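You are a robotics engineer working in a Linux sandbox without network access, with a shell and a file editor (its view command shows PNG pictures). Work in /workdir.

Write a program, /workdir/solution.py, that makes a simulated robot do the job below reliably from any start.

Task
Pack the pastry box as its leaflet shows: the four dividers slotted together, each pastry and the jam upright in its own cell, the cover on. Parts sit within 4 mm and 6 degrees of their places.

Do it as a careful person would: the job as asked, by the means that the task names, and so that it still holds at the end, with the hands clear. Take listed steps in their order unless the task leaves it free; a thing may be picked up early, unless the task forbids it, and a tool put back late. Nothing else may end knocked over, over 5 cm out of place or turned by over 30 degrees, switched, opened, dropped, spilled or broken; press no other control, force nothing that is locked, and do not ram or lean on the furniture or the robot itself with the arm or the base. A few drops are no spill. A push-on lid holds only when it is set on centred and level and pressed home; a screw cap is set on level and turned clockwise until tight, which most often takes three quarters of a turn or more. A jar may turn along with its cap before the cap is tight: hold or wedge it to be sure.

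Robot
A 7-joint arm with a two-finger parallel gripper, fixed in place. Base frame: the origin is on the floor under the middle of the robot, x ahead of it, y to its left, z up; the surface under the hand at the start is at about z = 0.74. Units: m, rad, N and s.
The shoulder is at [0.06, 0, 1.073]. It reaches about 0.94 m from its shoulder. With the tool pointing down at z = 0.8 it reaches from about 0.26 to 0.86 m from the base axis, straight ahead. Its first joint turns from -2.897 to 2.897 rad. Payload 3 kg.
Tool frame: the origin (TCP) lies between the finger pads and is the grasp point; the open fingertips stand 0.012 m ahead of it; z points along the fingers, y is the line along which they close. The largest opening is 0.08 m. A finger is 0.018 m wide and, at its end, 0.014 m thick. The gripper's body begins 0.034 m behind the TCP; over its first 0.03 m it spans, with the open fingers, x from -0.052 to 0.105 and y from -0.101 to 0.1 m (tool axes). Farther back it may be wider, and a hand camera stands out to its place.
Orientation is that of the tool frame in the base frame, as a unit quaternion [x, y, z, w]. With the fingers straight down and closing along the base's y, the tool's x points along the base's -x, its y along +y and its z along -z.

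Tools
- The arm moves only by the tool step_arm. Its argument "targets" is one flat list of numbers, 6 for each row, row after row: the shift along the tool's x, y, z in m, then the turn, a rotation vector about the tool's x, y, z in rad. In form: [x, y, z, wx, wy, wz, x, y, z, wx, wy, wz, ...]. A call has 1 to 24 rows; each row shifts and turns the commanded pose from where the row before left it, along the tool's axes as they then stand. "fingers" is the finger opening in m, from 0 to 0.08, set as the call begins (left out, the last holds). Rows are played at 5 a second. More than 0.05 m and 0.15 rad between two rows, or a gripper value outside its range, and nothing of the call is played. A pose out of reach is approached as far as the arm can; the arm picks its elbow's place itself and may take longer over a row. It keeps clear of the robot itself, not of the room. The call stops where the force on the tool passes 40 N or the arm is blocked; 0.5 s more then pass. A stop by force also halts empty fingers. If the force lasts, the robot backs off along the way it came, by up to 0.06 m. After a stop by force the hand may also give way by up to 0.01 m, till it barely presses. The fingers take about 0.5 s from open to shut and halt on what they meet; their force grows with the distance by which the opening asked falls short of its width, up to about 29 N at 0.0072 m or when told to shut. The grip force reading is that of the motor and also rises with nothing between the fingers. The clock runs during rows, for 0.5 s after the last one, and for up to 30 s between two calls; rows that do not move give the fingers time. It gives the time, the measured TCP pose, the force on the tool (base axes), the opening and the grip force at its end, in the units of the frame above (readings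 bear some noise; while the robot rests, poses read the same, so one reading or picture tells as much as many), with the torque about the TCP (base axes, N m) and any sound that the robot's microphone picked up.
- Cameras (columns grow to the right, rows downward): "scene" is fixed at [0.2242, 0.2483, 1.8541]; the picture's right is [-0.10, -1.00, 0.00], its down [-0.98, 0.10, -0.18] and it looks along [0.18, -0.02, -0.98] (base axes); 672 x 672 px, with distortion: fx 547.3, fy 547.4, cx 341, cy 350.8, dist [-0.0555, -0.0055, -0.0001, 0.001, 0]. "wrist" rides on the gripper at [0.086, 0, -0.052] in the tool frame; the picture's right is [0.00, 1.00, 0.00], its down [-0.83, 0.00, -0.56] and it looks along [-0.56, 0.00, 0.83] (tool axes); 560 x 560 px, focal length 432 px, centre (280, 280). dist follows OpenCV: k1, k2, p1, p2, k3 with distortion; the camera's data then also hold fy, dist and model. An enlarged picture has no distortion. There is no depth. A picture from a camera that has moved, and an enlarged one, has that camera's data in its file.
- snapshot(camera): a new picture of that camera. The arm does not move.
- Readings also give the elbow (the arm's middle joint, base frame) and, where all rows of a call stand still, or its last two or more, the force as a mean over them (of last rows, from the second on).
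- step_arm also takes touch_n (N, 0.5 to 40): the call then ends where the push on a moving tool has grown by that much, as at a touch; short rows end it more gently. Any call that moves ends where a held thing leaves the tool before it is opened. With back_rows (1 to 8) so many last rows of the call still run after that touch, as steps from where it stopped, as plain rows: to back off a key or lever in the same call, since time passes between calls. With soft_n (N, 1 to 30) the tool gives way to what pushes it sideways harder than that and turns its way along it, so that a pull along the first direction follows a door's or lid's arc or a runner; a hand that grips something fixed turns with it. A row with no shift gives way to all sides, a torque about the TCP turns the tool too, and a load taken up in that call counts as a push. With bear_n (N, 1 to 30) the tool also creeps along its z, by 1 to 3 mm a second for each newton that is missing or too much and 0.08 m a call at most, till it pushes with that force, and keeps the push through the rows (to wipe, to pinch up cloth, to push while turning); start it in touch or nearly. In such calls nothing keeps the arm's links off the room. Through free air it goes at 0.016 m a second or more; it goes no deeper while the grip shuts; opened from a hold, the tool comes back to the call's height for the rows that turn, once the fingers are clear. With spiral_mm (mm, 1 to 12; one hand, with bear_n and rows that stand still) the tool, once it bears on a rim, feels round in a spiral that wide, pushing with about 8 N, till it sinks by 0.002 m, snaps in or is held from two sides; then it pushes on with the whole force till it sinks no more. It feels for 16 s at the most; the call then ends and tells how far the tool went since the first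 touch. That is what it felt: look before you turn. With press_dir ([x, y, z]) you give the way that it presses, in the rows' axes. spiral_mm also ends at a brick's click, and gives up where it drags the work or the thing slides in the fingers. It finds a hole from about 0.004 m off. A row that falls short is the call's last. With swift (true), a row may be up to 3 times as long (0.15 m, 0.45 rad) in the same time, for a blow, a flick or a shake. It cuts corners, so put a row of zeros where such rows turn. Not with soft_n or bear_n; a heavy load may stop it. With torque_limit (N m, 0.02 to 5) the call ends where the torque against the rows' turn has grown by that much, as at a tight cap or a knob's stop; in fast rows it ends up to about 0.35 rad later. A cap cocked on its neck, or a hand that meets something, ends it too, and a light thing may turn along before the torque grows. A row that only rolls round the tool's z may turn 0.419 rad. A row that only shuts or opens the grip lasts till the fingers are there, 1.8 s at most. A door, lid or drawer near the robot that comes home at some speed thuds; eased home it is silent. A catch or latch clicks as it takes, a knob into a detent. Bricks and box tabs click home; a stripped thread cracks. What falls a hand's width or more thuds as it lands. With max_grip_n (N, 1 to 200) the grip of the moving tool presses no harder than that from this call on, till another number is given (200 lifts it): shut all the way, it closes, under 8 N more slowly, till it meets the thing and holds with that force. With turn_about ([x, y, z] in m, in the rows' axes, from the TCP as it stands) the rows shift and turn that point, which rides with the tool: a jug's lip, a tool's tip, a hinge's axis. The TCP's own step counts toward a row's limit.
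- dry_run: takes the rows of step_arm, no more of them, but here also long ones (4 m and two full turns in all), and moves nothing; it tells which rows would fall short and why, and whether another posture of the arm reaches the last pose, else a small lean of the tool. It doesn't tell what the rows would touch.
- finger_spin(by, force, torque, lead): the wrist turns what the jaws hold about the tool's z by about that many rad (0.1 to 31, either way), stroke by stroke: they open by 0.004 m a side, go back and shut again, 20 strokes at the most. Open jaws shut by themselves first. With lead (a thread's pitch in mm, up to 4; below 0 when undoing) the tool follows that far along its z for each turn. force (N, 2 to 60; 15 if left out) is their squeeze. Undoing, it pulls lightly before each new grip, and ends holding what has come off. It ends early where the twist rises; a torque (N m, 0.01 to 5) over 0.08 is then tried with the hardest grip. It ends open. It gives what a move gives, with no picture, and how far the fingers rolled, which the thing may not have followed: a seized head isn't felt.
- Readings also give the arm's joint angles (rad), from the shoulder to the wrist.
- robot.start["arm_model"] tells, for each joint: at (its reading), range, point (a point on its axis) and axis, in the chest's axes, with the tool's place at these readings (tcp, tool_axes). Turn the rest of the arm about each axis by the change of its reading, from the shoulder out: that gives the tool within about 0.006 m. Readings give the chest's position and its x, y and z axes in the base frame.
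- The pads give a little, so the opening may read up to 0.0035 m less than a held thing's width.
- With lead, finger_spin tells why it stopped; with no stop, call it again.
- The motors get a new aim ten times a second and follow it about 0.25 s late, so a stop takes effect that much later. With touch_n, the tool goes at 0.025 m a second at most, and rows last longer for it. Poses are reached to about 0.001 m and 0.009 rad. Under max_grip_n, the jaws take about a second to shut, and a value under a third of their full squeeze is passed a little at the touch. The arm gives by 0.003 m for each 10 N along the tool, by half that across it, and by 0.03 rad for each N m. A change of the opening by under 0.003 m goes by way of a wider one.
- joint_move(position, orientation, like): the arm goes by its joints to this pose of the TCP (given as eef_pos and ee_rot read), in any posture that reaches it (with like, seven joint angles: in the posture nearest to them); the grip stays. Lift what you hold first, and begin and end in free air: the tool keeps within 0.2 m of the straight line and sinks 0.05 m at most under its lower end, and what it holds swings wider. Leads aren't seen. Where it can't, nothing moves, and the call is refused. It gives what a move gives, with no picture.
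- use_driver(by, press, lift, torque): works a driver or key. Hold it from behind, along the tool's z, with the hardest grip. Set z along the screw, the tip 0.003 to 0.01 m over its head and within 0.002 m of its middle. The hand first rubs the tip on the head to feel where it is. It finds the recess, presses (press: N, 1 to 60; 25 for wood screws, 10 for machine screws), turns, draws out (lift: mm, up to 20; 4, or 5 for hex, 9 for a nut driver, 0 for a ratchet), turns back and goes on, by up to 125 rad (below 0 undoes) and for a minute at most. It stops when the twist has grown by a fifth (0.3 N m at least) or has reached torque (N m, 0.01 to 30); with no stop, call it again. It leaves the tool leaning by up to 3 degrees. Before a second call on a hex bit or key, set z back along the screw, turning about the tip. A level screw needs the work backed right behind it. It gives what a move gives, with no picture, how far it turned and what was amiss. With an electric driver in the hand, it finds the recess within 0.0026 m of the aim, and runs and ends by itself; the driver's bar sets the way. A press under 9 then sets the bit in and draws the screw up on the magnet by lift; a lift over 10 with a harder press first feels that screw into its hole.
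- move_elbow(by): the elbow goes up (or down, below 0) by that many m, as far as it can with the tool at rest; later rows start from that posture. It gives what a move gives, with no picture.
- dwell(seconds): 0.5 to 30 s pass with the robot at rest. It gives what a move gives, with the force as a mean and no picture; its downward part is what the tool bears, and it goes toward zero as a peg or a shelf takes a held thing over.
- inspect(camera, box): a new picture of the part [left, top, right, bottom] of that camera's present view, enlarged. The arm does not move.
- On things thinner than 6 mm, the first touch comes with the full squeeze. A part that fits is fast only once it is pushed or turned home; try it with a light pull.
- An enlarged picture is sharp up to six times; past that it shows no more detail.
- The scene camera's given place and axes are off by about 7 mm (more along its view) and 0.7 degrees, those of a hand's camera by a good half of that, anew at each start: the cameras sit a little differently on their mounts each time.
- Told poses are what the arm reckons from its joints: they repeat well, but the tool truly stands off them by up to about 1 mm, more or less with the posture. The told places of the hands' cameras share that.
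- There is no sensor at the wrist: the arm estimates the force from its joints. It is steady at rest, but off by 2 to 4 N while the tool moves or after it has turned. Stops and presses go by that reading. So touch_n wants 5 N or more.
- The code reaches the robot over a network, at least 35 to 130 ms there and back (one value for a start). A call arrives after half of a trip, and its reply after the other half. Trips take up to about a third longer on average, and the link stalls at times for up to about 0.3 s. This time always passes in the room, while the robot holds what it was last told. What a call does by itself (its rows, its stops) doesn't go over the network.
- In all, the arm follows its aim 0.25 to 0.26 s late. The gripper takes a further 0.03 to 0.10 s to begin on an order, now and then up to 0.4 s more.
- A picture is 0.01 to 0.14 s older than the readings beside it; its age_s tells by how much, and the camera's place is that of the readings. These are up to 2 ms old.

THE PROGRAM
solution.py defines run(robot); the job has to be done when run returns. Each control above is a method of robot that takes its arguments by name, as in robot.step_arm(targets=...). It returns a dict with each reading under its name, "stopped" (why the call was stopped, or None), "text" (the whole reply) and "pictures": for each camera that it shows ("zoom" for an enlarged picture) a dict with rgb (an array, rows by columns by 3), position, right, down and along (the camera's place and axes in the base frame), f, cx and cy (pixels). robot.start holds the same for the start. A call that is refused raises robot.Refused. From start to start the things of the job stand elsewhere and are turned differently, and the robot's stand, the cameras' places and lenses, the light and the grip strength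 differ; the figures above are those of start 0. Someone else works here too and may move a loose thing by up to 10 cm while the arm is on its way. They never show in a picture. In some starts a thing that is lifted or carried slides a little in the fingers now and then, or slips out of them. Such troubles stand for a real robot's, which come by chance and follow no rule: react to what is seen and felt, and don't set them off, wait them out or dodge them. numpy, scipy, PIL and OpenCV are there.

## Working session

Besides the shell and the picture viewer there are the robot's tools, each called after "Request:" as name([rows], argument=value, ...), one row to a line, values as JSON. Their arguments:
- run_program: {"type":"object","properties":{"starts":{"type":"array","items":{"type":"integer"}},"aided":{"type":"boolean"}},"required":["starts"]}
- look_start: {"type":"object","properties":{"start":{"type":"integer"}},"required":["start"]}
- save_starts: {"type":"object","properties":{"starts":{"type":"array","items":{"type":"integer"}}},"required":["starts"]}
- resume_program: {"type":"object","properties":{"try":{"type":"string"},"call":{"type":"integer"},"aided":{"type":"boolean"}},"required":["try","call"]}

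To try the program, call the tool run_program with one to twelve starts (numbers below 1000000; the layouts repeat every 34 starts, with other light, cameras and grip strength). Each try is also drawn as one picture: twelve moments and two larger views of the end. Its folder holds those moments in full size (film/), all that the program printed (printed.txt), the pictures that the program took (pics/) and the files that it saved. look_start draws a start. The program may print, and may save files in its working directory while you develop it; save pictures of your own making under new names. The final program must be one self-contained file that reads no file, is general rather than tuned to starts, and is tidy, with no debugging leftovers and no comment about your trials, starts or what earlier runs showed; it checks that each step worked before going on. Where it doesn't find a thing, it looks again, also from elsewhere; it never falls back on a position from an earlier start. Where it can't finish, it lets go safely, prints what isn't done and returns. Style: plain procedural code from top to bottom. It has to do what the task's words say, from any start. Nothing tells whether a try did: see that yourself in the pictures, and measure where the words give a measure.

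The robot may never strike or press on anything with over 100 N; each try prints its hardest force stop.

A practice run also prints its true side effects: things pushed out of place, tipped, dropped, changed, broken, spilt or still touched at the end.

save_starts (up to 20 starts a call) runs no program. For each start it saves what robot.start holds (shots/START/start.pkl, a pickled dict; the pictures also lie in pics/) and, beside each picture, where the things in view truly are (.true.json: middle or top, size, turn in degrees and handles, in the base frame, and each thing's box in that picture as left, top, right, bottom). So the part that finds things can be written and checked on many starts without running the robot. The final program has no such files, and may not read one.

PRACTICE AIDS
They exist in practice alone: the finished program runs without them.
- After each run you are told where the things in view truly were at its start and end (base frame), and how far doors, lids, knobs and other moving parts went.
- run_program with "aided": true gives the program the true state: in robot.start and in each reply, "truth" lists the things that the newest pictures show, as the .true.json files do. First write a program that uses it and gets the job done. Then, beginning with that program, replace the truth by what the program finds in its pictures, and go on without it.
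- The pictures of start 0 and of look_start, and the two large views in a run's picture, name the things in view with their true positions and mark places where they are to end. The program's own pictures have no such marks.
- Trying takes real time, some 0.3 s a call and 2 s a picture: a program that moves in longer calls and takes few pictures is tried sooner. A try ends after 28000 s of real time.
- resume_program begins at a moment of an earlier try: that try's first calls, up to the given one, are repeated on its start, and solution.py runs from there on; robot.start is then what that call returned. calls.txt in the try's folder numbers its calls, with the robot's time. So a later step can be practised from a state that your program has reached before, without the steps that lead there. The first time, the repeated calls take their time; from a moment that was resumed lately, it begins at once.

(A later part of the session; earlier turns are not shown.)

```bash
cd /workdir && cat src/p3_vision.py
```

```text
# ---------------------------------------------------------------- fitting models to pictures

MOUNT = pose((0.0864, 0, -0.0519), turn(-0.597 * Y) @ turn(np.pi / 2 * Z))
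SLIDING = np.eye(6)[[0, 1, 5]]
FREE = np.eye(6)
GLARE = 5.25


def new_view(picture, tcp, gap):
    """A hand-camera picture with the tool pose at which it was taken."""
    told = Rotation.from_matrix(np.array([picture[k] for k in ("right", "down", "along")]).T).as_matrix()
    light = cv2.GaussianBlur(picture["rgb"].astype(np.float32), (0, 0), 0.6) + 8
    red, green, blue = np.log(light).transpose(2, 0, 1)
    maps = np.dstack([(red + green) / 2, red - green, green - blue])
    return SimpleNamespace(tool=pose(tcp, told @ MOUNT[:3, :3].T), gap=gap, f=picture["f"],
                           centre=np.array([picture["cx"], picture["cy"]]) - 0.5,
                           maps=maps, usual=np.median(maps[:400:4, ::4], axis=(0, 1)))


def eye(job, view):
    return view.tool @ job.mount


def project(job, view, points):
    local = apply(inverse(eye(job, view)), points)
    return view.f * local[..., :2] / np.maximum(local[..., 2:], 1e-4) + view.centre


def sample(view, pixels):
    pixels = np.clip(pixels, -1, 2000).astype(np.float32)
    return cv2.remap(view.maps, pixels[..., 0], pixels[..., 1], cv2.INTER_LINEAR,
                     borderMode=cv2.BORDER_REPLICATE)


def behind(frame, blocks, points, camera):
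    """Which points have one of these blocks between them and the camera."""
    start = apply(inverse(frame), points)[:, None] - blocks[:, :3]
    ray = (apply(inverse(frame), camera) - blocks[:, :3]) - start
    ray[np.abs(ray) < 1e-9] = 1e-9
    a, b = (-blocks[:, 3:] - start) / ray, (blocks[:, 3:] - start) / ray
    return (np.maximum(np.minimum(a, b).max(2), 0) < np.minimum(np.maximum(a, b).min(2), 1)).any(1)


def grown(blocks, by):
    return blocks + np.r_[0, 0, 0, by, by, by]


def in_sight(job, view, points, thing=None):
    """Which points are in the picture and not hidden by the fingers or by other known things."""
    camera = eye(job, view)[:3, 3]
    pixels = project(job, view, points)
    clear = ((pixels > 4) & (pixels < np.array(view.maps.shape[1::-1]) - 5)).all(1)
    if clear.any():
        clear &= ~behind(view.tool, grown(finger_blocks(view.gap), job.doubt), points, camera)
        for other in job.things:
            if other is not thing and (np.linalg.norm(points[:, :2] - other.pose[:2, 3], axis=1).min()
                                       < 1.5 * MODELS[other.kind].size + 0.08):
                clear &= ~behind(other.pose, grown(MODELS[other.kind].blocks, -0.2 * MM), points, camera)
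    return clear


def near_picture(job, view, thing):
    local = apply(inverse(eye(job, view)), thing.pose[:3, 3])
    return np.abs(local[:2]).max() < local[2] * view.centre[0] / view.f + 1.8 * MODELS[thing.kind].size


def contours(job, thing, view):
    """The outlines of the thing's lumps in a view, as pixel polygons with their points in space."""
    found = []
    for points, contrast in MODELS[thing.kind].lumps:
        points = apply(thing.pose, points)
        pixels = project(job, view, points).astype(np.float32)
        order = cv2.convexHull(pixels, returnPoints=False)[:, 0]
        found.append((pixels[order], points[order], contrast))
    return found


def visible_edges(job, thing, view):
    """Edge rows of the thing, in the base frame, that the thing itself does not hide."""
    shape, camera = MODELS[thing.kind], eye(job, view)[:3, 3]
    rows = shape.edges.copy()
    rows[:, :3] = apply(thing.pose, rows[:, :3])
    rows[:, 3:9] = (rows[:, 3:9].reshape(-1, 3) @ thing.pose[:3, :3].T).reshape(-1, 6)
    rows = [rows[~behind(thing.pose, grown(shape.blocks, -0.3 * MM), rows[:, :3], camera)]]
    lumps = contours(job, thing, view)
    for polygon, points, contrast in lumps:
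        loop = np.vstack([points, points[:1]])
        run = np.r_[0, np.cumsum(np.linalg.norm(np.cross(np.diff(loop, axis=0), unit(points - camera)), axis=1))]
        at = np.arange(0, run[-1], 2 * MM)
        spots, ahead, back = (np.c_[tuple(np.interp((at + d) % run[-1], run, loop[:, k]) for k in range(3))]
                              for d in (0, 0.5 * MM, -0.5 * MM))
        tangent = unit(ahead - back)
        out = unit(np.cross(tangent, spots - camera))
        out *= np.sign(np.sum(out * (spots - points.mean(0)), axis=1, keepdims=True))
        beside = project(job, view, spots + 0.7 * MM * out)
        free = [not any(other is not polygon and cv2.pointPolygonTest(other, tuple(p), False) > 0
                        for other, _, _ in lumps) for p in beside]
        rows.append(np.c_[spots, tangent, out, np.full(len(at), contrast)][free])
    return np.vstack(rows)


def probe(job, thing, views, reach):
    """Looks across every visible edge of the thing for how strong an edge lies at each offset."""
    offsets = np.linspace(-reach, reach, 41)
    parts, share = [], 0
    for view in views:
        if not near_picture(job, view, thing):
            continue
        rows = visible_edges(job, thing, view)
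        rays = rows[:, :3] - eye(job, view)[:3, 3]
        across = np.cross(rows[:, 3:6], unit(rays))
        keep = in_sight(job, view, rows[:, :3], thing) & (np.linalg.norm(across, axis=1) > 0.25)
        if not keep.any():
            continue
        share = max(share, keep.mean())
        rows, across = rows[keep], unit(across[keep])
        across *= np.where(np.sum(across * rows[:, 6:9], axis=1, keepdims=True) < 0, -1, 1)
        grain = np.linalg.norm(rays[keep], axis=1) / view.f
        here = project(job, view, rows[:, :3])
        normal = (project(job, view, rows[:, :3] + MM * across) - here) / MM
        along = (project(job, view, rows[:, :3] + MM * rows[:, 3:6]) - here) * 0.7
        half = np.maximum(grain, max(reach / 16, MODELS[thing.kind].slack / 2))[:, None]
        change = 0
        for side, slide in itertools.product((-1, 1), (-1, 0, 1)):
            pixels = (here + slide * along)[:, None] + (offsets + side * half)[..., None] * normal[:, None]
            change = change + side * sample(view, pixels) / 3
        weights = CONTRASTS[rows[:, 9].astype(int)][:, None]
        strength = np.sum(np.dstack([change, np.abs(change)]) * weights, axis=2)
        parts.append((rows[:, :3], across, np.maximum(strength, 0), grain))
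    if not parts:
        return None
    points, across, strength, grain = (np.concatenate(p) for p in zip(*parts))
    return SimpleNamespace(points=points, across=across, strength=strength, offsets=offsets, share=share,
                           noise=np.hypot(0.7 * grain, MODELS[thing.kind].slack))


def peaks(found):
    """Offset and strength of the best edge near each probed point."""
    offsets, strength = found.offsets, found.strength
    best = np.argmax((strength * (1 - 0.6 * (offsets / offsets[-1]) ** 2))[:, 1:-1], axis=1) + 1
    near = np.abs(np.arange(len(offsets)) - best[:, None]) <= 4
    top = strength[np.arange(len(best)), best]
    mass = near * np.maximum(strength - 0.7 * top[:, None], 0) + 1e-9
    return mass @ offsets / mass.sum(1), top


def solve(slopes, offset, strength, noise, stiffness):
    """Robust least squares for the steps that bring the probed points onto their edges."""
    step = np.zeros(slopes.shape[1])
    for scale in (20, 6, 3, 1.5, 1, 1):
        miss = (offset - slopes @ step) / noise
        weight = strength ** 2 / (strength ** 2 + 0.01) / (1 + (miss / scale) ** 2) ** 2 / noise ** 2
        step = np.linalg.solve(slopes.T @ (slopes * weight[:, None]) + np.diag(stiffness),
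                               slopes.T @ (weight * offset))
    return step


def vote(slopes, found):
    """The step, out of a grid of them, that puts the most points on an edge."""
    count, reach = slopes.shape[1], found.offsets[-1]
    ticks = {1: 33, 2: 25, 3: 13, 4: 7}.get(count, 5)
    steps = np.array(list(itertools.product(np.linspace(-1, 1, ticks), repeat=count))) * 0.75 * reach
    worth = ndimage.maximum_filter1d(found.strength / (found.strength + 0.15), 2 * (12 // ticks) + 1, axis=1)
    worth = ndimage.gaussian_filter1d(worth, 1.0, axis=1)
    pick = np.arange(0, len(worth), 1 + len(worth) // 700)
    index = np.clip(np.rint(steps @ slopes[pick].T * (20 / reach) + 20).astype(int), 0, 40)
    return steps[np.argmax(worth[pick, index].mean(1) - 0.01 * np.sum((steps / reach) ** 2, axis=1))]


def slopes_of(found, origin):
    return np.c_[found.across, np.cross(found.points - origin, found.across)]


def moved(frame, twist, origin):
    axes = turn(twist[3:])
    return pose(origin + twist[:3] + axes @ (frame[:3, 3] - origin), axes @ frame[:3, :3])


def fit(job, thing, views, reach=4 * MM, ways=SLIDING, origin=None):
    """Moves the thing, in the given ways, onto the pictures' edges; notes how well it matches."""
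    shape = MODELS[thing.kind]
    if not shape.period and thing.pose[2, 2] ** 2 > 0.99 and ways is SLIDING:
        ways = ways[:2]
    ways = ways * np.repeat([1, 1 / shape.size], 3)
    thing.match = thing.seen = 0.0
    fine = 2
    while fine >= 0:
        least = max(1.5 * MM, 2.5 * shape.slack)
        found = probe(job, thing, views, max(reach, least))
        if found is None or len(found.points) < 10:
            return thing
        centre = thing.pose[:3, 3] if origin is None else origin
        slopes = slopes_of(found, centre) @ ways.T
        if reach > least:
            thing.pose = moved(thing.pose, vote(slopes, found) @ ways, centre)
            reach *= 0.45
        else:
            if fine and len(ways):
                step = solve(slopes, *peaks(found), found.noise, np.full(len(ways), MM ** -2))
                thing.pose = moved(thing.pose, step @ ways, centre)
            fine -= 1
    offset, strength = peaks(found)
    hits = np.minimum(strength / 0.12, 1) * np.exp(-0.5 * (offset / found.noise) ** 2)
    telling = (found.across @ thing.pose[:3, :3][:, np.abs(thing.pose[2, :3]) < 0.75]) ** 2
    thing.match = np.sqrt(hits.mean() * np.min(hits @ telling / (telling.sum(0) + 1)))
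    thing.seen = found.share
    return thing


def likeness(job, thing, views):
    """From 0 to 1, how well the top and the foot of a pastry have the lines and the colour of its kind."""
    def facing(view):
        return unit(eye(job, view)[:3, 3] - spots[12, 12]) @ thing.pose[:3, 2] * (1 if height else -1)

    misses, steps = [], np.arange(-12, 13)
    for height, lines, redness, yellowness in FACES[thing.kind]:
        spots = apply(thing.pose, np.dstack([*np.meshgrid(steps, steps), np.full((25, 25), height)]) * MM)
        shown = [(view, sample(view, project(job, view, spots)).transpose(2, 0, 1)) for view in views
                 if facing(view) > 0.35 and in_sight(job, view, spots[::8, ::8].reshape(-1, 3), thing).mean() > 0.9]
        if shown:
            view, (light, red, yellow) = max(shown, key=lambda it: facing(it[0]) - 3 * max(0, np.median(it[1][0]) - GLARE))
            depth = max(np.percentile(ndimage.grey_closing(light, (5, 5)) - light, 90), 0.002)
            red, yellow = np.median(red) - job.neutral[1], np.median(yellow) - job.neutral[2]
            miss = [np.log(depth / np.clip(depth, *lines)), (red - np.clip(red, *redness)) / 0.2,
                    (yellow - np.clip(yellow, *yellowness)) / 0.4]
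            misses.append(np.linalg.norm(miss) * min(1, (facing(view) / 0.85) ** 2))
    return np.exp(-sum(misses)) if misses else 0.85


def read_heading(job, thing, views):
    """Turns the box or the cover half round if its print shows that it faces the other way."""
    spots, lighter = np.array(PRINTS[thing.kind]) * MM, 0
    for view in views:
        pair = apply(thing.pose, np.array([spots, spots * (-1, -1, 1)]))
        light = sample(view, project(job, view, pair))[..., 0]
        lighter += np.sum((light[0] - light[1])[in_sight(job, view, pair[0], thing)
                                                & in_sight(job, view, pair[1], thing)])
    if lighter < 0:
        thing.pose = turned_round(thing.pose)


def read_slots(job, thing, views):
    """Turns a flat divider half round if its slots show along its other edge."""
    slot, side = SLOTS[thing.kind]
    spots = np.array([[(s * slot + aside, 0, side * z) for s in (-1, 1) for z in (3, 5, 7)]
                      for aside in (0, -6, 6)]) * MM
    clearer = 0
    for view in views:
        pair = np.array([apply(frame, spots) for frame in (thing.pose, turned_round(thing.pose))])
        if in_sight(job, view, pair.reshape(-1, 3), thing).mean() > 0.7:
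            own, other = (sample(view, project(job, view, points)) for points in pair)
            clearer += np.abs(own[0] - own[1:].mean(0)).sum() - np.abs(other[0] - other[1:].mean(0)).sum()
    if clearer < 0:
        thing.pose = turned_round(thing.pose)


def calibrate(job, box, views):
    """Finds how the camera sits on its mount, and the counter's height, from views of the box."""
    twins = [fit(job, new_thing("box", box.pose), [view], 14 * MM) for view in views]
    pairs = [(view, twin.pose) for view, twin in zip(views, twins) if twin.match > 0.2 and twin.seen > 0.35]
    if len(pairs) < 5:
        return 0
    for stage in range(7):
        slopes, parts = [], []
        for view, start in pairs:
            found = probe(job, new_thing("box", start), [view], (3 if stage < 3 else 1.5) * MM)
            lag = np.sum((apply(box.pose @ inverse(start), found.points) - found.points) * found.across, axis=1)
            camera = eye(job, view)
            own = slopes_of(found, camera[:3, 3]).reshape(-1, 3) @ camera[:3, :3]
            slopes.append(np.c_[slopes_of(found, box.pose[:3, 3])[:, [0, 1, 2, 5]], -own.reshape(-1, 6)])
            offset, strength = peaks(found)
            parts.append((offset - lag, strength, found.noise))
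        step = solve(np.vstack(slopes), *(np.concatenate(p) for p in zip(*parts)), np.full(10, 1e4))
        box.pose = moved(box.pose, np.r_[step[:3], 0, 0, step[3]], box.pose[:3, 3])
        job.mount = job.mount @ pose(step[4:7], turn(step[7:]))
        agree = [fit(job, new_thing("box", box.pose), [view], 0, FREE[:0]).match for view, _ in pairs]
        pairs = [(view, box.pose) for (view, _), match in zip(pairs, agree)
                 if stage != 3 or match > 0.7 * np.median(agree)]
    job.table = box.pose[2, 3]
    return sum(match > 0.55 for match in agree)
```

```bash
cd /workdir && cat src/p4_search.py src/p5_room.py
```

```text
# ---------------------------------------------------------------- searching pictures for things

GRID = 2.5 * MM
WAIST = 16 * MM * Z


def open_pixels(job, view, hiders):
    """The part of a picture that neither the fingers nor these things cover."""
    mask = np.ones(view.maps.shape[:2], np.uint8)
    solids = [(view.tool, grown(finger_blocks(view.gap), job.doubt))]
    for frame, blocks in solids + [(thing.pose, MODELS[thing.kind].blocks) for thing in hiders]:
        for points in corners(frame, blocks).reshape(-1, 8, 3):
            if apply(inverse(eye(job, view)), points)[:, 2].min() > 5 * MM:
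                cv2.fillConvexPoly(mask, cv2.convexHull(project(job, view, points).astype(np.int32)), 0)
    return cv2.erode(mask, np.ones((7, 7)), borderValue=0)


def skin(job, thing, view):
    """Points on the surface of a pastry, one for every few pixels in which this view shows it."""
    camera = inverse(thing.pose) @ eye(job, view)
    pixels = 4 * np.argwhere((open_pixels(job, view, []) > open_pixels(job, view, [thing]))[::4, ::4])[:, ::-1]
    rays = np.c_[(pixels - view.centre) / view.f, np.ones(len(pixels))] @ camera[:3, :3].T
    depth = np.full(len(rays), np.inf)
    for points, _ in MODELS[thing.kind].lumps:
        faces = ConvexHull(points).equations
        slant = rays @ faces[:, :3].T
        meets = (0.8 * MM - faces @ camera[:, 3]) / slant
        enter, leave = np.where(slant < 0, meets, -np.inf).max(1), np.where(slant > 0, meets, np.inf).min(1)
        depth = np.minimum(depth, np.where(enter < leave, enter, np.inf))
    return apply(thing.pose, camera[:3, 3] + (rays * depth[:, None])[np.isfinite(depth)])


def fine_lines(view):
    """The pattern of fine lines that a view shows, whatever the light."""
    maps = cv2.GaussianBlur(view.maps, (0, 0), 1.2)
    steep = np.minimum(np.hypot(cv2.Sobel(maps, cv2.CV_32F, 0, 1), cv2.Sobel(maps, cv2.CV_32F, 1, 0)).sum(2), 0.6)
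    return cv2.GaussianBlur(steep, (0, 0), 1.5) - cv2.GaussianBlur(steep, (0, 0), 6)


def slide_between(job, first, second):
    """How the held pastry has shifted and turned in the plane of the pads from one view to another."""
    def pattern(lines, slide):
        pixels = project(job, first, apply(first.tool @ slide, local)[None]).astype(np.float32)
        found = cv2.remap(lines, pixels, None, cv2.INTER_LINEAR)[0]
        return unit(found - found.mean())

    points = skin(job, new_thing(job.held.kind, first.tool @ job.hold), first)
    local = apply(inverse(first.tool), points)
    local = local[in_sight(job, first, points, job.held) & in_sight(job, second, apply(second.tool, local), job.held)]
    if len(local) < 150:
        return np.eye(4)
    before, lines, best = pattern(fine_lines(first), np.eye(4)), fine_lines(second), np.zeros(3)
    for size, ticks in ((1.3, (4, 4, 9)), (0.5, (2, 2, 2)), (0.2, (2, 2, 2))):
        steps = best + size * np.array(list(itertools.product(*(range(-k, k + 1) for k in ticks))))
        slides = [pose((x * MM, 0, (z + 10) * MM), turn(0.05 * a * Y)) @ pose(-10 * MM * Z) for x, z, a in steps]
        alike = np.array([pattern(lines, slide) @ before for slide in slides])
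        index = np.argmax(alike - 0.004 * np.linalg.norm(steps, axis=1))
        best = steps[index]
    return slides[index] if alike[index] > pattern(lines, np.eye(4)) @ before + 0.12 else np.eye(4)


def new_chart(job, views, middle, reach, hiders=()):
    """A square of the counter, to be drawn from above at any height out of these views."""
    count = int(2 * reach / GRID)
    return SimpleNamespace(views=views, masks=[open_pixels(job, view, hiders) for view in views],
                           origin=np.array(middle[:2]) - count / 2 * GRID, count=count, layers={}, answers={})


def layer(job, chart, height):
    """Colours and their slopes on a level plane, each spot from the view that sees it most steeply."""
    if height not in chart.layers:
        steps = np.arange(chart.count) * GRID
        spots = np.dstack([*np.meshgrid(chart.origin[0] + steps, chart.origin[1] + steps),
                           np.full((chart.count,) * 2, job.table + height * MM)]).astype(np.float32)
        drawn, best = np.zeros((chart.count, chart.count, 9), np.float32), np.full(spots.shape[:2], np.inf)
        for view, mask in zip(chart.views, chart.masks):
            camera = eye(job, view)[:3, 3]
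            pixels = np.clip(project(job, view, spots), -9, 2000).astype(np.float32)
            smooth = cv2.GaussianBlur(view.maps, (0, 0), 0.3 * GRID * view.f / (camera[2] - job.table))
            colours = cv2.remap(smooth, pixels, None, cv2.INTER_LINEAR)
            colours -= np.float32([view.usual[0], job.neutral[1], 0])
            far = np.hypot(spots[..., 0] - camera[0], spots[..., 1] - camera[1]) + 0.3 * camera[2]
            use = (cv2.remap(mask, pixels, None, cv2.INTER_NEAREST) > 0) & (far < best)
            slopes = [cv2.Sobel(colours, cv2.CV_32F, *way, scale=0.25) for way in ((1, 0), (0, 1))]
            np.copyto(drawn, np.dstack([colours, *slopes]), where=use[..., None])
            best[use] = far[use]
        chart.layers[height] = np.ascontiguousarray(drawn.transpose(2, 0, 1)), np.isfinite(best)
    return chart.layers[height]


def has_colour(colour, light, redness):
    """From 0 to 1, given brightness and redness over what is usual in the picture."""
    return np.clip((-redness / 0.3 - 0.5, (redness - 0.08) / 0.15, light / 0.3 - 0.3)[colour], 0, 1)


def answer(job, chart, height, style, heading):
    """How well each spot shows an edge of this contrast and heading, or with no heading this colour."""
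    key = height, style, heading
    if key not in chart.answers:
        drawn, known = layer(job, chart, height)
        if heading is None:
            worth = has_colour(style, drawn[0], drawn[1])
        else:
            c, s = np.float32(level(heading * np.pi / 12)[:2])
            across, along = c * drawn[3:6] + s * drawn[6:], c * drawn[6:] - s * drawn[3:6]
            weights = CONTRASTS[style]
            strength = (np.tensordot(weights[:3], across, 1) + np.tensordot(weights[3:], np.abs(across), 1)
                        - 1.5 * np.tensordot(np.abs(weights[:3]) + weights[3:], np.abs(along), 1))
            worth = cv2.blur(cv2.dilate(np.clip(strength / 0.2, 0, 1), np.ones((3, 3))), (2, 2))
        chart.answers[key] = np.pad(np.uint8(100 * np.where(known, worth, 0.25)), 100, constant_values=25)
    return chart.answers[key]


def marks_of(job, kind, rest):
    """What a thing lying so shows from above: rows of (x, y, height, style, heading, weight)."""
    above = SimpleNamespace(tool=pose(Z, turn(np.pi * X)) @ inverse(job.mount), f=1000, centre=np.zeros(2))
    rows = visible_edges(job, new_thing(kind, rest), above)
    rows = rows[np.abs(rows[:, 5]) < 0.6]
    rows = rows[np.linspace(0, len(rows) - 1, min(len(rows), 90)).astype(int)]
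    normal = np.cross(rows[:, 3:6], Z)
    normal *= np.where(np.sum(normal * rows[:, 6:9], axis=1, keepdims=True) < 0, -1, 1)
    patches = MODELS[kind].patches
    return np.vstack([np.c_[rows[:, :3], rows[:, 9], bearing(normal.T), np.full(len(rows), 1 / len(rows))],
                      np.c_[apply(rest, patches[:, :3]), patches[:, 3], np.full(len(patches), np.nan), patches[:, 4]]])


def sweep(job, chart, kind, rest, most):
    """The likeliest poses of such a thing on the chart, best first."""
    shape, marks = MODELS[kind], marks_of(job, kind, rest)
    period = shape.period if abs(rest[2, 2]) > 0.99 else 2 * np.pi
    coarse = 6 if shape.size < 0.15 else 12
    heights = [int(h) for h in np.rint(marks[:, 2] / MM / coarse) * coarse]
    best, facing = np.full((chart.count,) * 2, -np.inf, np.float32), np.zeros((chart.count,) * 2)
    for angle in np.linspace(0, period, max(1, int(period * shape.size / (5 * MM))), endpoint=False):
        cells = np.clip(np.rint(marks[:, :2] @ turn(angle * Z)[:2, :2].T / GRID), -100, 100).astype(int) + 100
        score = np.zeros_like(best)
        for weight in np.unique(marks[:, 5]):
            total = np.zeros(best.shape, np.uint16)
            for i in np.nonzero(marks[:, 5] == weight)[0]:
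                heading = None if np.isnan(marks[i, 4]) else round((marks[i, 4] + angle) * 12 / np.pi) % 24
                x, y = cells[i]
                total += answer(job, chart, heights[i], int(marks[i, 3]), heading)[y:y + chart.count, x:x + chart.count]
            score += total * np.float32(weight / 100)
        facing[score > best] = angle
        best = np.maximum(best, score)
    found = []
    ys, xs = np.nonzero(best == ndimage.maximum_filter(best, 9))
    for i in np.argsort(-best[ys, xs]):
        place = np.r_[chart.origin + GRID * np.array([xs[i], ys[i]]), job.table]
        thing = new_thing(kind, pose(place, turn(facing[ys[i], xs[i]] * Z)) @ rest)
        thing.score = best[ys[i], xs[i]] / np.maximum(marks[:, 5], 0).sum()
        if all(spread(thing.pose, other.pose) > 12 * MM for other in found):
            found.append(thing)
        if len(found) == most:
            break
    return found


def missing(job, kind):
    return COUNTS[kind] - sum(thing.kind == kind for thing in job.things)


def known(job, kind):
    return next((thing for thing in job.things if thing.kind == kind), None)


def ground(job, place):
    """The height of what a thing at this place stands on."""
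    for kind, half, height in (("box", (93, 78), 3), ("pan", (115, 128), 1.3), ("rack", (68, 62), 2)):
        holder = known(job, kind)
        if holder and np.all(np.abs(apply(inverse(holder.pose), place)[:2]) < np.array(half) * MM):
            return job.table + height * MM
    return job.table


def settle(job, thing):
    """Sets a part's height by what it stands on."""
    if thing.kind in DIVIDERS + PASTRIES:
        rest = max(MODELS[thing.kind].rests, key=lambda rest: rest[2, :3] @ thing.pose[2, :3])
        thing.pose = shifted(thing.pose, (ground(job, thing.pose[:3, 3]) + rest[2, 3] - thing.pose[2, 3]) * Z)
    return thing


def judge(job, thing, views, reach, ways=SLIDING):
    """Fits a pastry, and lowers its match as far as its top looks unlike its kind."""
    fit(job, thing, views, reach, ways, apply(thing.pose, WAIST))
    thing.match *= likeness(job, thing, views)
    return thing


def fit_large(job, thing, views):
    """Until the camera is calibrated the views disagree, and the best of them judges the match."""
    fit(job, fit(job, thing, views, 20 * MM), views, 6 * MM)
    if job.doubt > MM and thing.seen:
        twins = [fit(job, new_thing(thing.kind, thing.pose), [view], 10 * MM) for view in views]
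        thing.match = max(twin.match * min(1, twin.seen / (0.8 * thing.seen)) for twin in twins)
    return thing


def upright_at(job, views, place, kind):
    """Upright pastries of this kind, facing every way, fitted to what lies at this place."""
    guesses = [settle(job, new_thing(kind, pose(place, turn(angle * Z))))
               for angle in np.arange(0, max(MODELS[kind].period, 0.1), np.pi / 4)]
    return [judge(job, guess, views, 9 * MM) for guess in guesses if likeness(job, guess, views) > 0.45]


def filling(job, thing, views):
    """From a half to 1, how far every baked lump of a pastry shows brown within its outline."""
    shares = [1]
    for points, contrast in MODELS[thing.kind].lumps:
        inner = apply(thing.pose, 0.7 * points[::5] + 0.3 * points.mean(0))
        brown = [has_colour(IS_BROWN, 0, sample(view, project(job, view, inner)[None])[0, :, 1] - job.neutral[1] - 0.12)
                 for view in views]
        shares.append(np.mean(brown) if contrast == BAKED else 1)
    return 0.5 + 0.5 * min(shares)


def roll_in(job, thing, views, reaches):
    """Turns and shifts a pastry from far off onto the strongest edges near its outline."""
    stiffness = np.repeat([1, MODELS[thing.kind].size ** 2], 3) / (8 * MM) ** 2
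    for reach in np.array(reaches) * MM:
        found, middle = probe(job, thing, views, reach), apply(thing.pose, WAIST)
        if found is None:
            break
        offset, strength = peaks(found)
        step = solve(slopes_of(found, middle), offset, strength, np.full(len(offset), reach / 3), stiffness)
        thing.pose = moved(thing.pose, step, middle)
        thing.match = np.mean(np.minimum(strength / 0.12, 1) * np.exp(-8 * (offset / reach) ** 2))
    thing.match *= likeness(job, thing, views) ** 0.3 * filling(job, thing, views)
    return thing


def lying_at(job, views, place, kind):
    """Pastries of this kind, tipped every way, fitted to what lies at this place; the best first."""
    def best(guesses):
        return sorted(guesses, key=lambda guess: -guess.match)

    middle, guesses = np.r_[place[:2], ground(job, place) + 0.02], []
    for reaches in ((14, 10, 8, 6), (8, 8, 6, 6)):
        guesses += [roll_in(job, new_thing(kind, pose(middle, axes) @ pose(-WAIST)), views, reaches)
                    for axes in Rotation.create_group("I").as_matrix()]
        middle = apply(best(guesses)[0].pose, WAIST)
    guesses = [roll_in(job, guess, views, (6, 6, 4, 4)) for guess in best(guesses)[:16]]
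    guesses = [judge(job, guess, views, 0, FREE) for guess in best(guesses)[:8]]
    for guess in guesses:
        guess.match *= filling(job, guess, views)
    return best(guess for guess in guesses
                if -4 * MM < apply(guess.pose, crust(kind))[:, 2].min() - ground(job, place) < 30 * MM)


def admit(job, guesses, least):
    """Adds the best of these guesses to the known things, as far as such things are missing."""
    for guess in sorted(guesses, key=lambda guess: -credit(job, guess)):
        mates = [other for other in job.things if guess.kind in DIVIDERS and other.kind in DIVIDERS]
        overlap = -room_of(job, guess.pose, MODELS[guess.kind].blocks, mates)
        if (credit(job, guess) > least and missing(job, guess.kind)
                and guess.seen > (0.25 if guess.kind in LARGE else 0.45)
                and overlap < (2.5 if guess.kind in DIVIDERS else 6 if is_upright(guess) else 9) * MM
                and not any(alongside(guess, other) for other in mates)):
            job.things.append(guess)


def credit(job, guess):
    """A guess's match, lowered where it lies far from the other things of the job."""
    holder = (guess.kind in PASTRIES and known(job, "pan")) or known(job, "box")
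    return guess.match - (2 * max(0, spread(holder.pose, guess.pose) - 0.46) if holder else 0)


def alongside(a, b):
    """Whether two dividers would be much the same piece."""
    local = inverse(a.pose) @ b.pose
    return abs(local[0, 0]) > 0.9 and abs(local[0, 3]) < 0.12 and np.hypot(*local[1:3, 3]) < 9 * MM


def pastry_spots(job, chart):
    """Places on the chart where something like a pastry lies and none is known, the likeliest first."""
    spots = [spot for kind in ("brioche", "jam", "chocolate roll") for spot in sweep(job, chart, kind, np.eye(4), 14)]
    taken, found = [thing.pose @ pose(WAIST) for thing in job.things if thing.kind in PASTRIES], []
    for spot in sorted(spots, key=lambda spot: -spot.score):
        if all(spread(spot.pose, place) > 12 * MM for place in taken):
            taken.append(spot.pose)
            found.append(spot)
    return found


def find_dividers(job, chart, kinds):
    guesses = []
    for lying, least in enumerate((0.78, 0.68)):
        guesses += [fit(job, settle(job, guess), chart.views, 9 * MM) for kind in kinds if missing(job, kind)
                    for guess in sweep(job, chart, kind, MODELS[kind].rests[lying], 12)]
        admit(job, guesses, least)


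def find_pastries(job, chart, kinds):
    """Finds upright pastries; those that were lost may have fallen over and need a closer look."""
    kinds = [kind for kind in kinds if all(thing.kind != kind for thing in job.lost)]
    admit(job, [guess for spot in pastry_spots(job, chart) if spot.score > 0.6
                for kind in kinds for guess in upright_at(job, chart.views, spot.pose[:3, 3], kind)], 0.7)


def discover(job, views, middle, reach, kinds):
    """Searches the views for the missing things of these kinds, from the large to the small."""
    chart = new_chart(job, views, middle, reach)
    for kind in (kind for kind in LARGE if kind in kinds and missing(job, kind)):
        guesses = sweep(job, chart, kind, MODELS[kind].rests[0], 4)
        admit(job, [fit_large(job, guess, views) for guess in guesses if guess.score > 0.5], 0.6)
        if kind == "cover" and known(job, kind):
            read_heading(job, known(job, kind), views)
    chart = new_chart(job, views, middle, reach, [t for t in job.things if t.kind in ("leaflet", "cover")])
    for find, family in ((find_dividers, DIVIDERS), (find_pastries, PASTRIES)):
        if wanted := [kind for kind in family if kind in kinds and missing(job, kind)]:
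            find(job, chart, wanted)
    return chart
# ---------------------------------------------------------------- room for the hand, and reach

SHOULDER = np.array([0.06, 0, 1.073])
HAND = np.array([(0, 0, -67, 33, 106, 35), (-26, 0, -68, 31, 34, 38),
                 (66, 0, -68, 43, 36, 38), (0, 0, -180, 62, 62, 80)]) * MM
SPINS = (-1.97, 3.54)


def downward(heading):
    """The tool's axes with the fingers down and the camera looking toward this heading."""
    return np.c_[-level(heading), level(heading + np.pi / 2), -Z]


def separation(a, blocks_a, b, blocks_b):
    """A lower bound on the distance between two sets of blocks; below zero they overlap."""
    own, other = a[:3, :3].T, b[:3, :3].T
    axes = unit(np.vstack([own, other, np.cross(own[:, None], other).reshape(9, 3) + 1e-9])).T
    between = (apply(a, blocks_a[:, :3]) @ axes)[:, None] - apply(b, blocks_b[:, :3]) @ axes
    extent = (blocks_a[:, 3:] @ np.abs(own @ axes))[:, None] + blocks_b[:, 3:] @ np.abs(other @ axes)
    return (np.abs(between) - extent).max(2).min()


def room_of(job, frame, blocks, without=()):
    """How far these blocks stay from the known things."""
    room = 0.1
    for thing in job.things:
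        shape = MODELS[thing.kind]
        if spread(frame, thing.pose) < 1.5 * shape.size + 0.25 and thing not in without:
            room = min(room, separation(frame, blocks, thing.pose, shape.blocks))
    return room


def wrist_of(tool):
    """Where the forearm ends, from the shoulder, and the direction to there from the tool's axis."""
    ahead = tool[:3, 2]
    joint = tool[:3, 3] - 0.207 * ahead - SHOULDER
    inward = -unit(joint * (1, 1, 0))
    inward = unit(inward - (inward @ ahead) * ahead)
    return joint + 0.088 * inward, inward


def room_for_hand(job, tool, gap, without=()):
    wrist = np.r_[apply(inverse(tool), SHOULDER + wrist_of(tool)[0]), 0.045, 0.045, 0.045]
    blocks = np.vstack([HAND, finger_blocks(gap), wrist])
    return min(corners(tool, blocks)[:, 2].min() - job.table, room_of(job, tool, blocks, without))


def posture(tool):
    """A tool pose as bearing, radius and height about the shoulder, spin of the wrist, and lean."""
    arm = tool[:3, 3] - SHOULDER
    lean = swing(-Z, tool[:3, 2])
    heading = bearing(-(lean.T @ tool[:3, 0]))
    spin = wrap(heading - bearing(arm) - np.mean(SPINS)) + np.mean(SPINS)
    return np.r_[bearing(arm), np.hypot(*arm[:2]), tool[2, 3], spin, turn(-bearing(arm) * Z) @ turn_of(lean)]


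def tool_at(stance):
    side, radius, height, spin = stance[:4]
    return pose(SHOULDER * (1, 1, 0) + radius * level(side) + height * Z,
                turn(turn(side * Z) @ stance[4:]) @ downward(side + spin))


def strain(tool):
    """Zero well within the arm's reach, one at its limit, more beyond it."""
    ahead, (wrist, inward) = tool[:3, 2], wrist_of(tool)
    span = np.linalg.norm(wrist)
    elbow = np.arccos(np.clip((0.393 ** 2 + span ** 2 - 0.327 ** 2) / (2 * 0.393 * span), -1, 1))
    forearm = turn(elbow * unit(np.cross(Z, wrist))) @ unit(wrist)
    bend = np.arctan2(-forearm @ inward, forearm @ ahead)
    spin = np.arctan2(np.cross(tool[:3, 0], inward) @ ahead, tool[:3, 0] @ inward)
    spin = abs(wrap(spin - np.mean(SPINS))) - np.ptp(SPINS) / 2
    return max(0, 1 + (span - 0.712) / 0.03, 1 + (0.27 - span) / 0.03, 1 + spin / 0.2, 1 - bend / 0.3)
```

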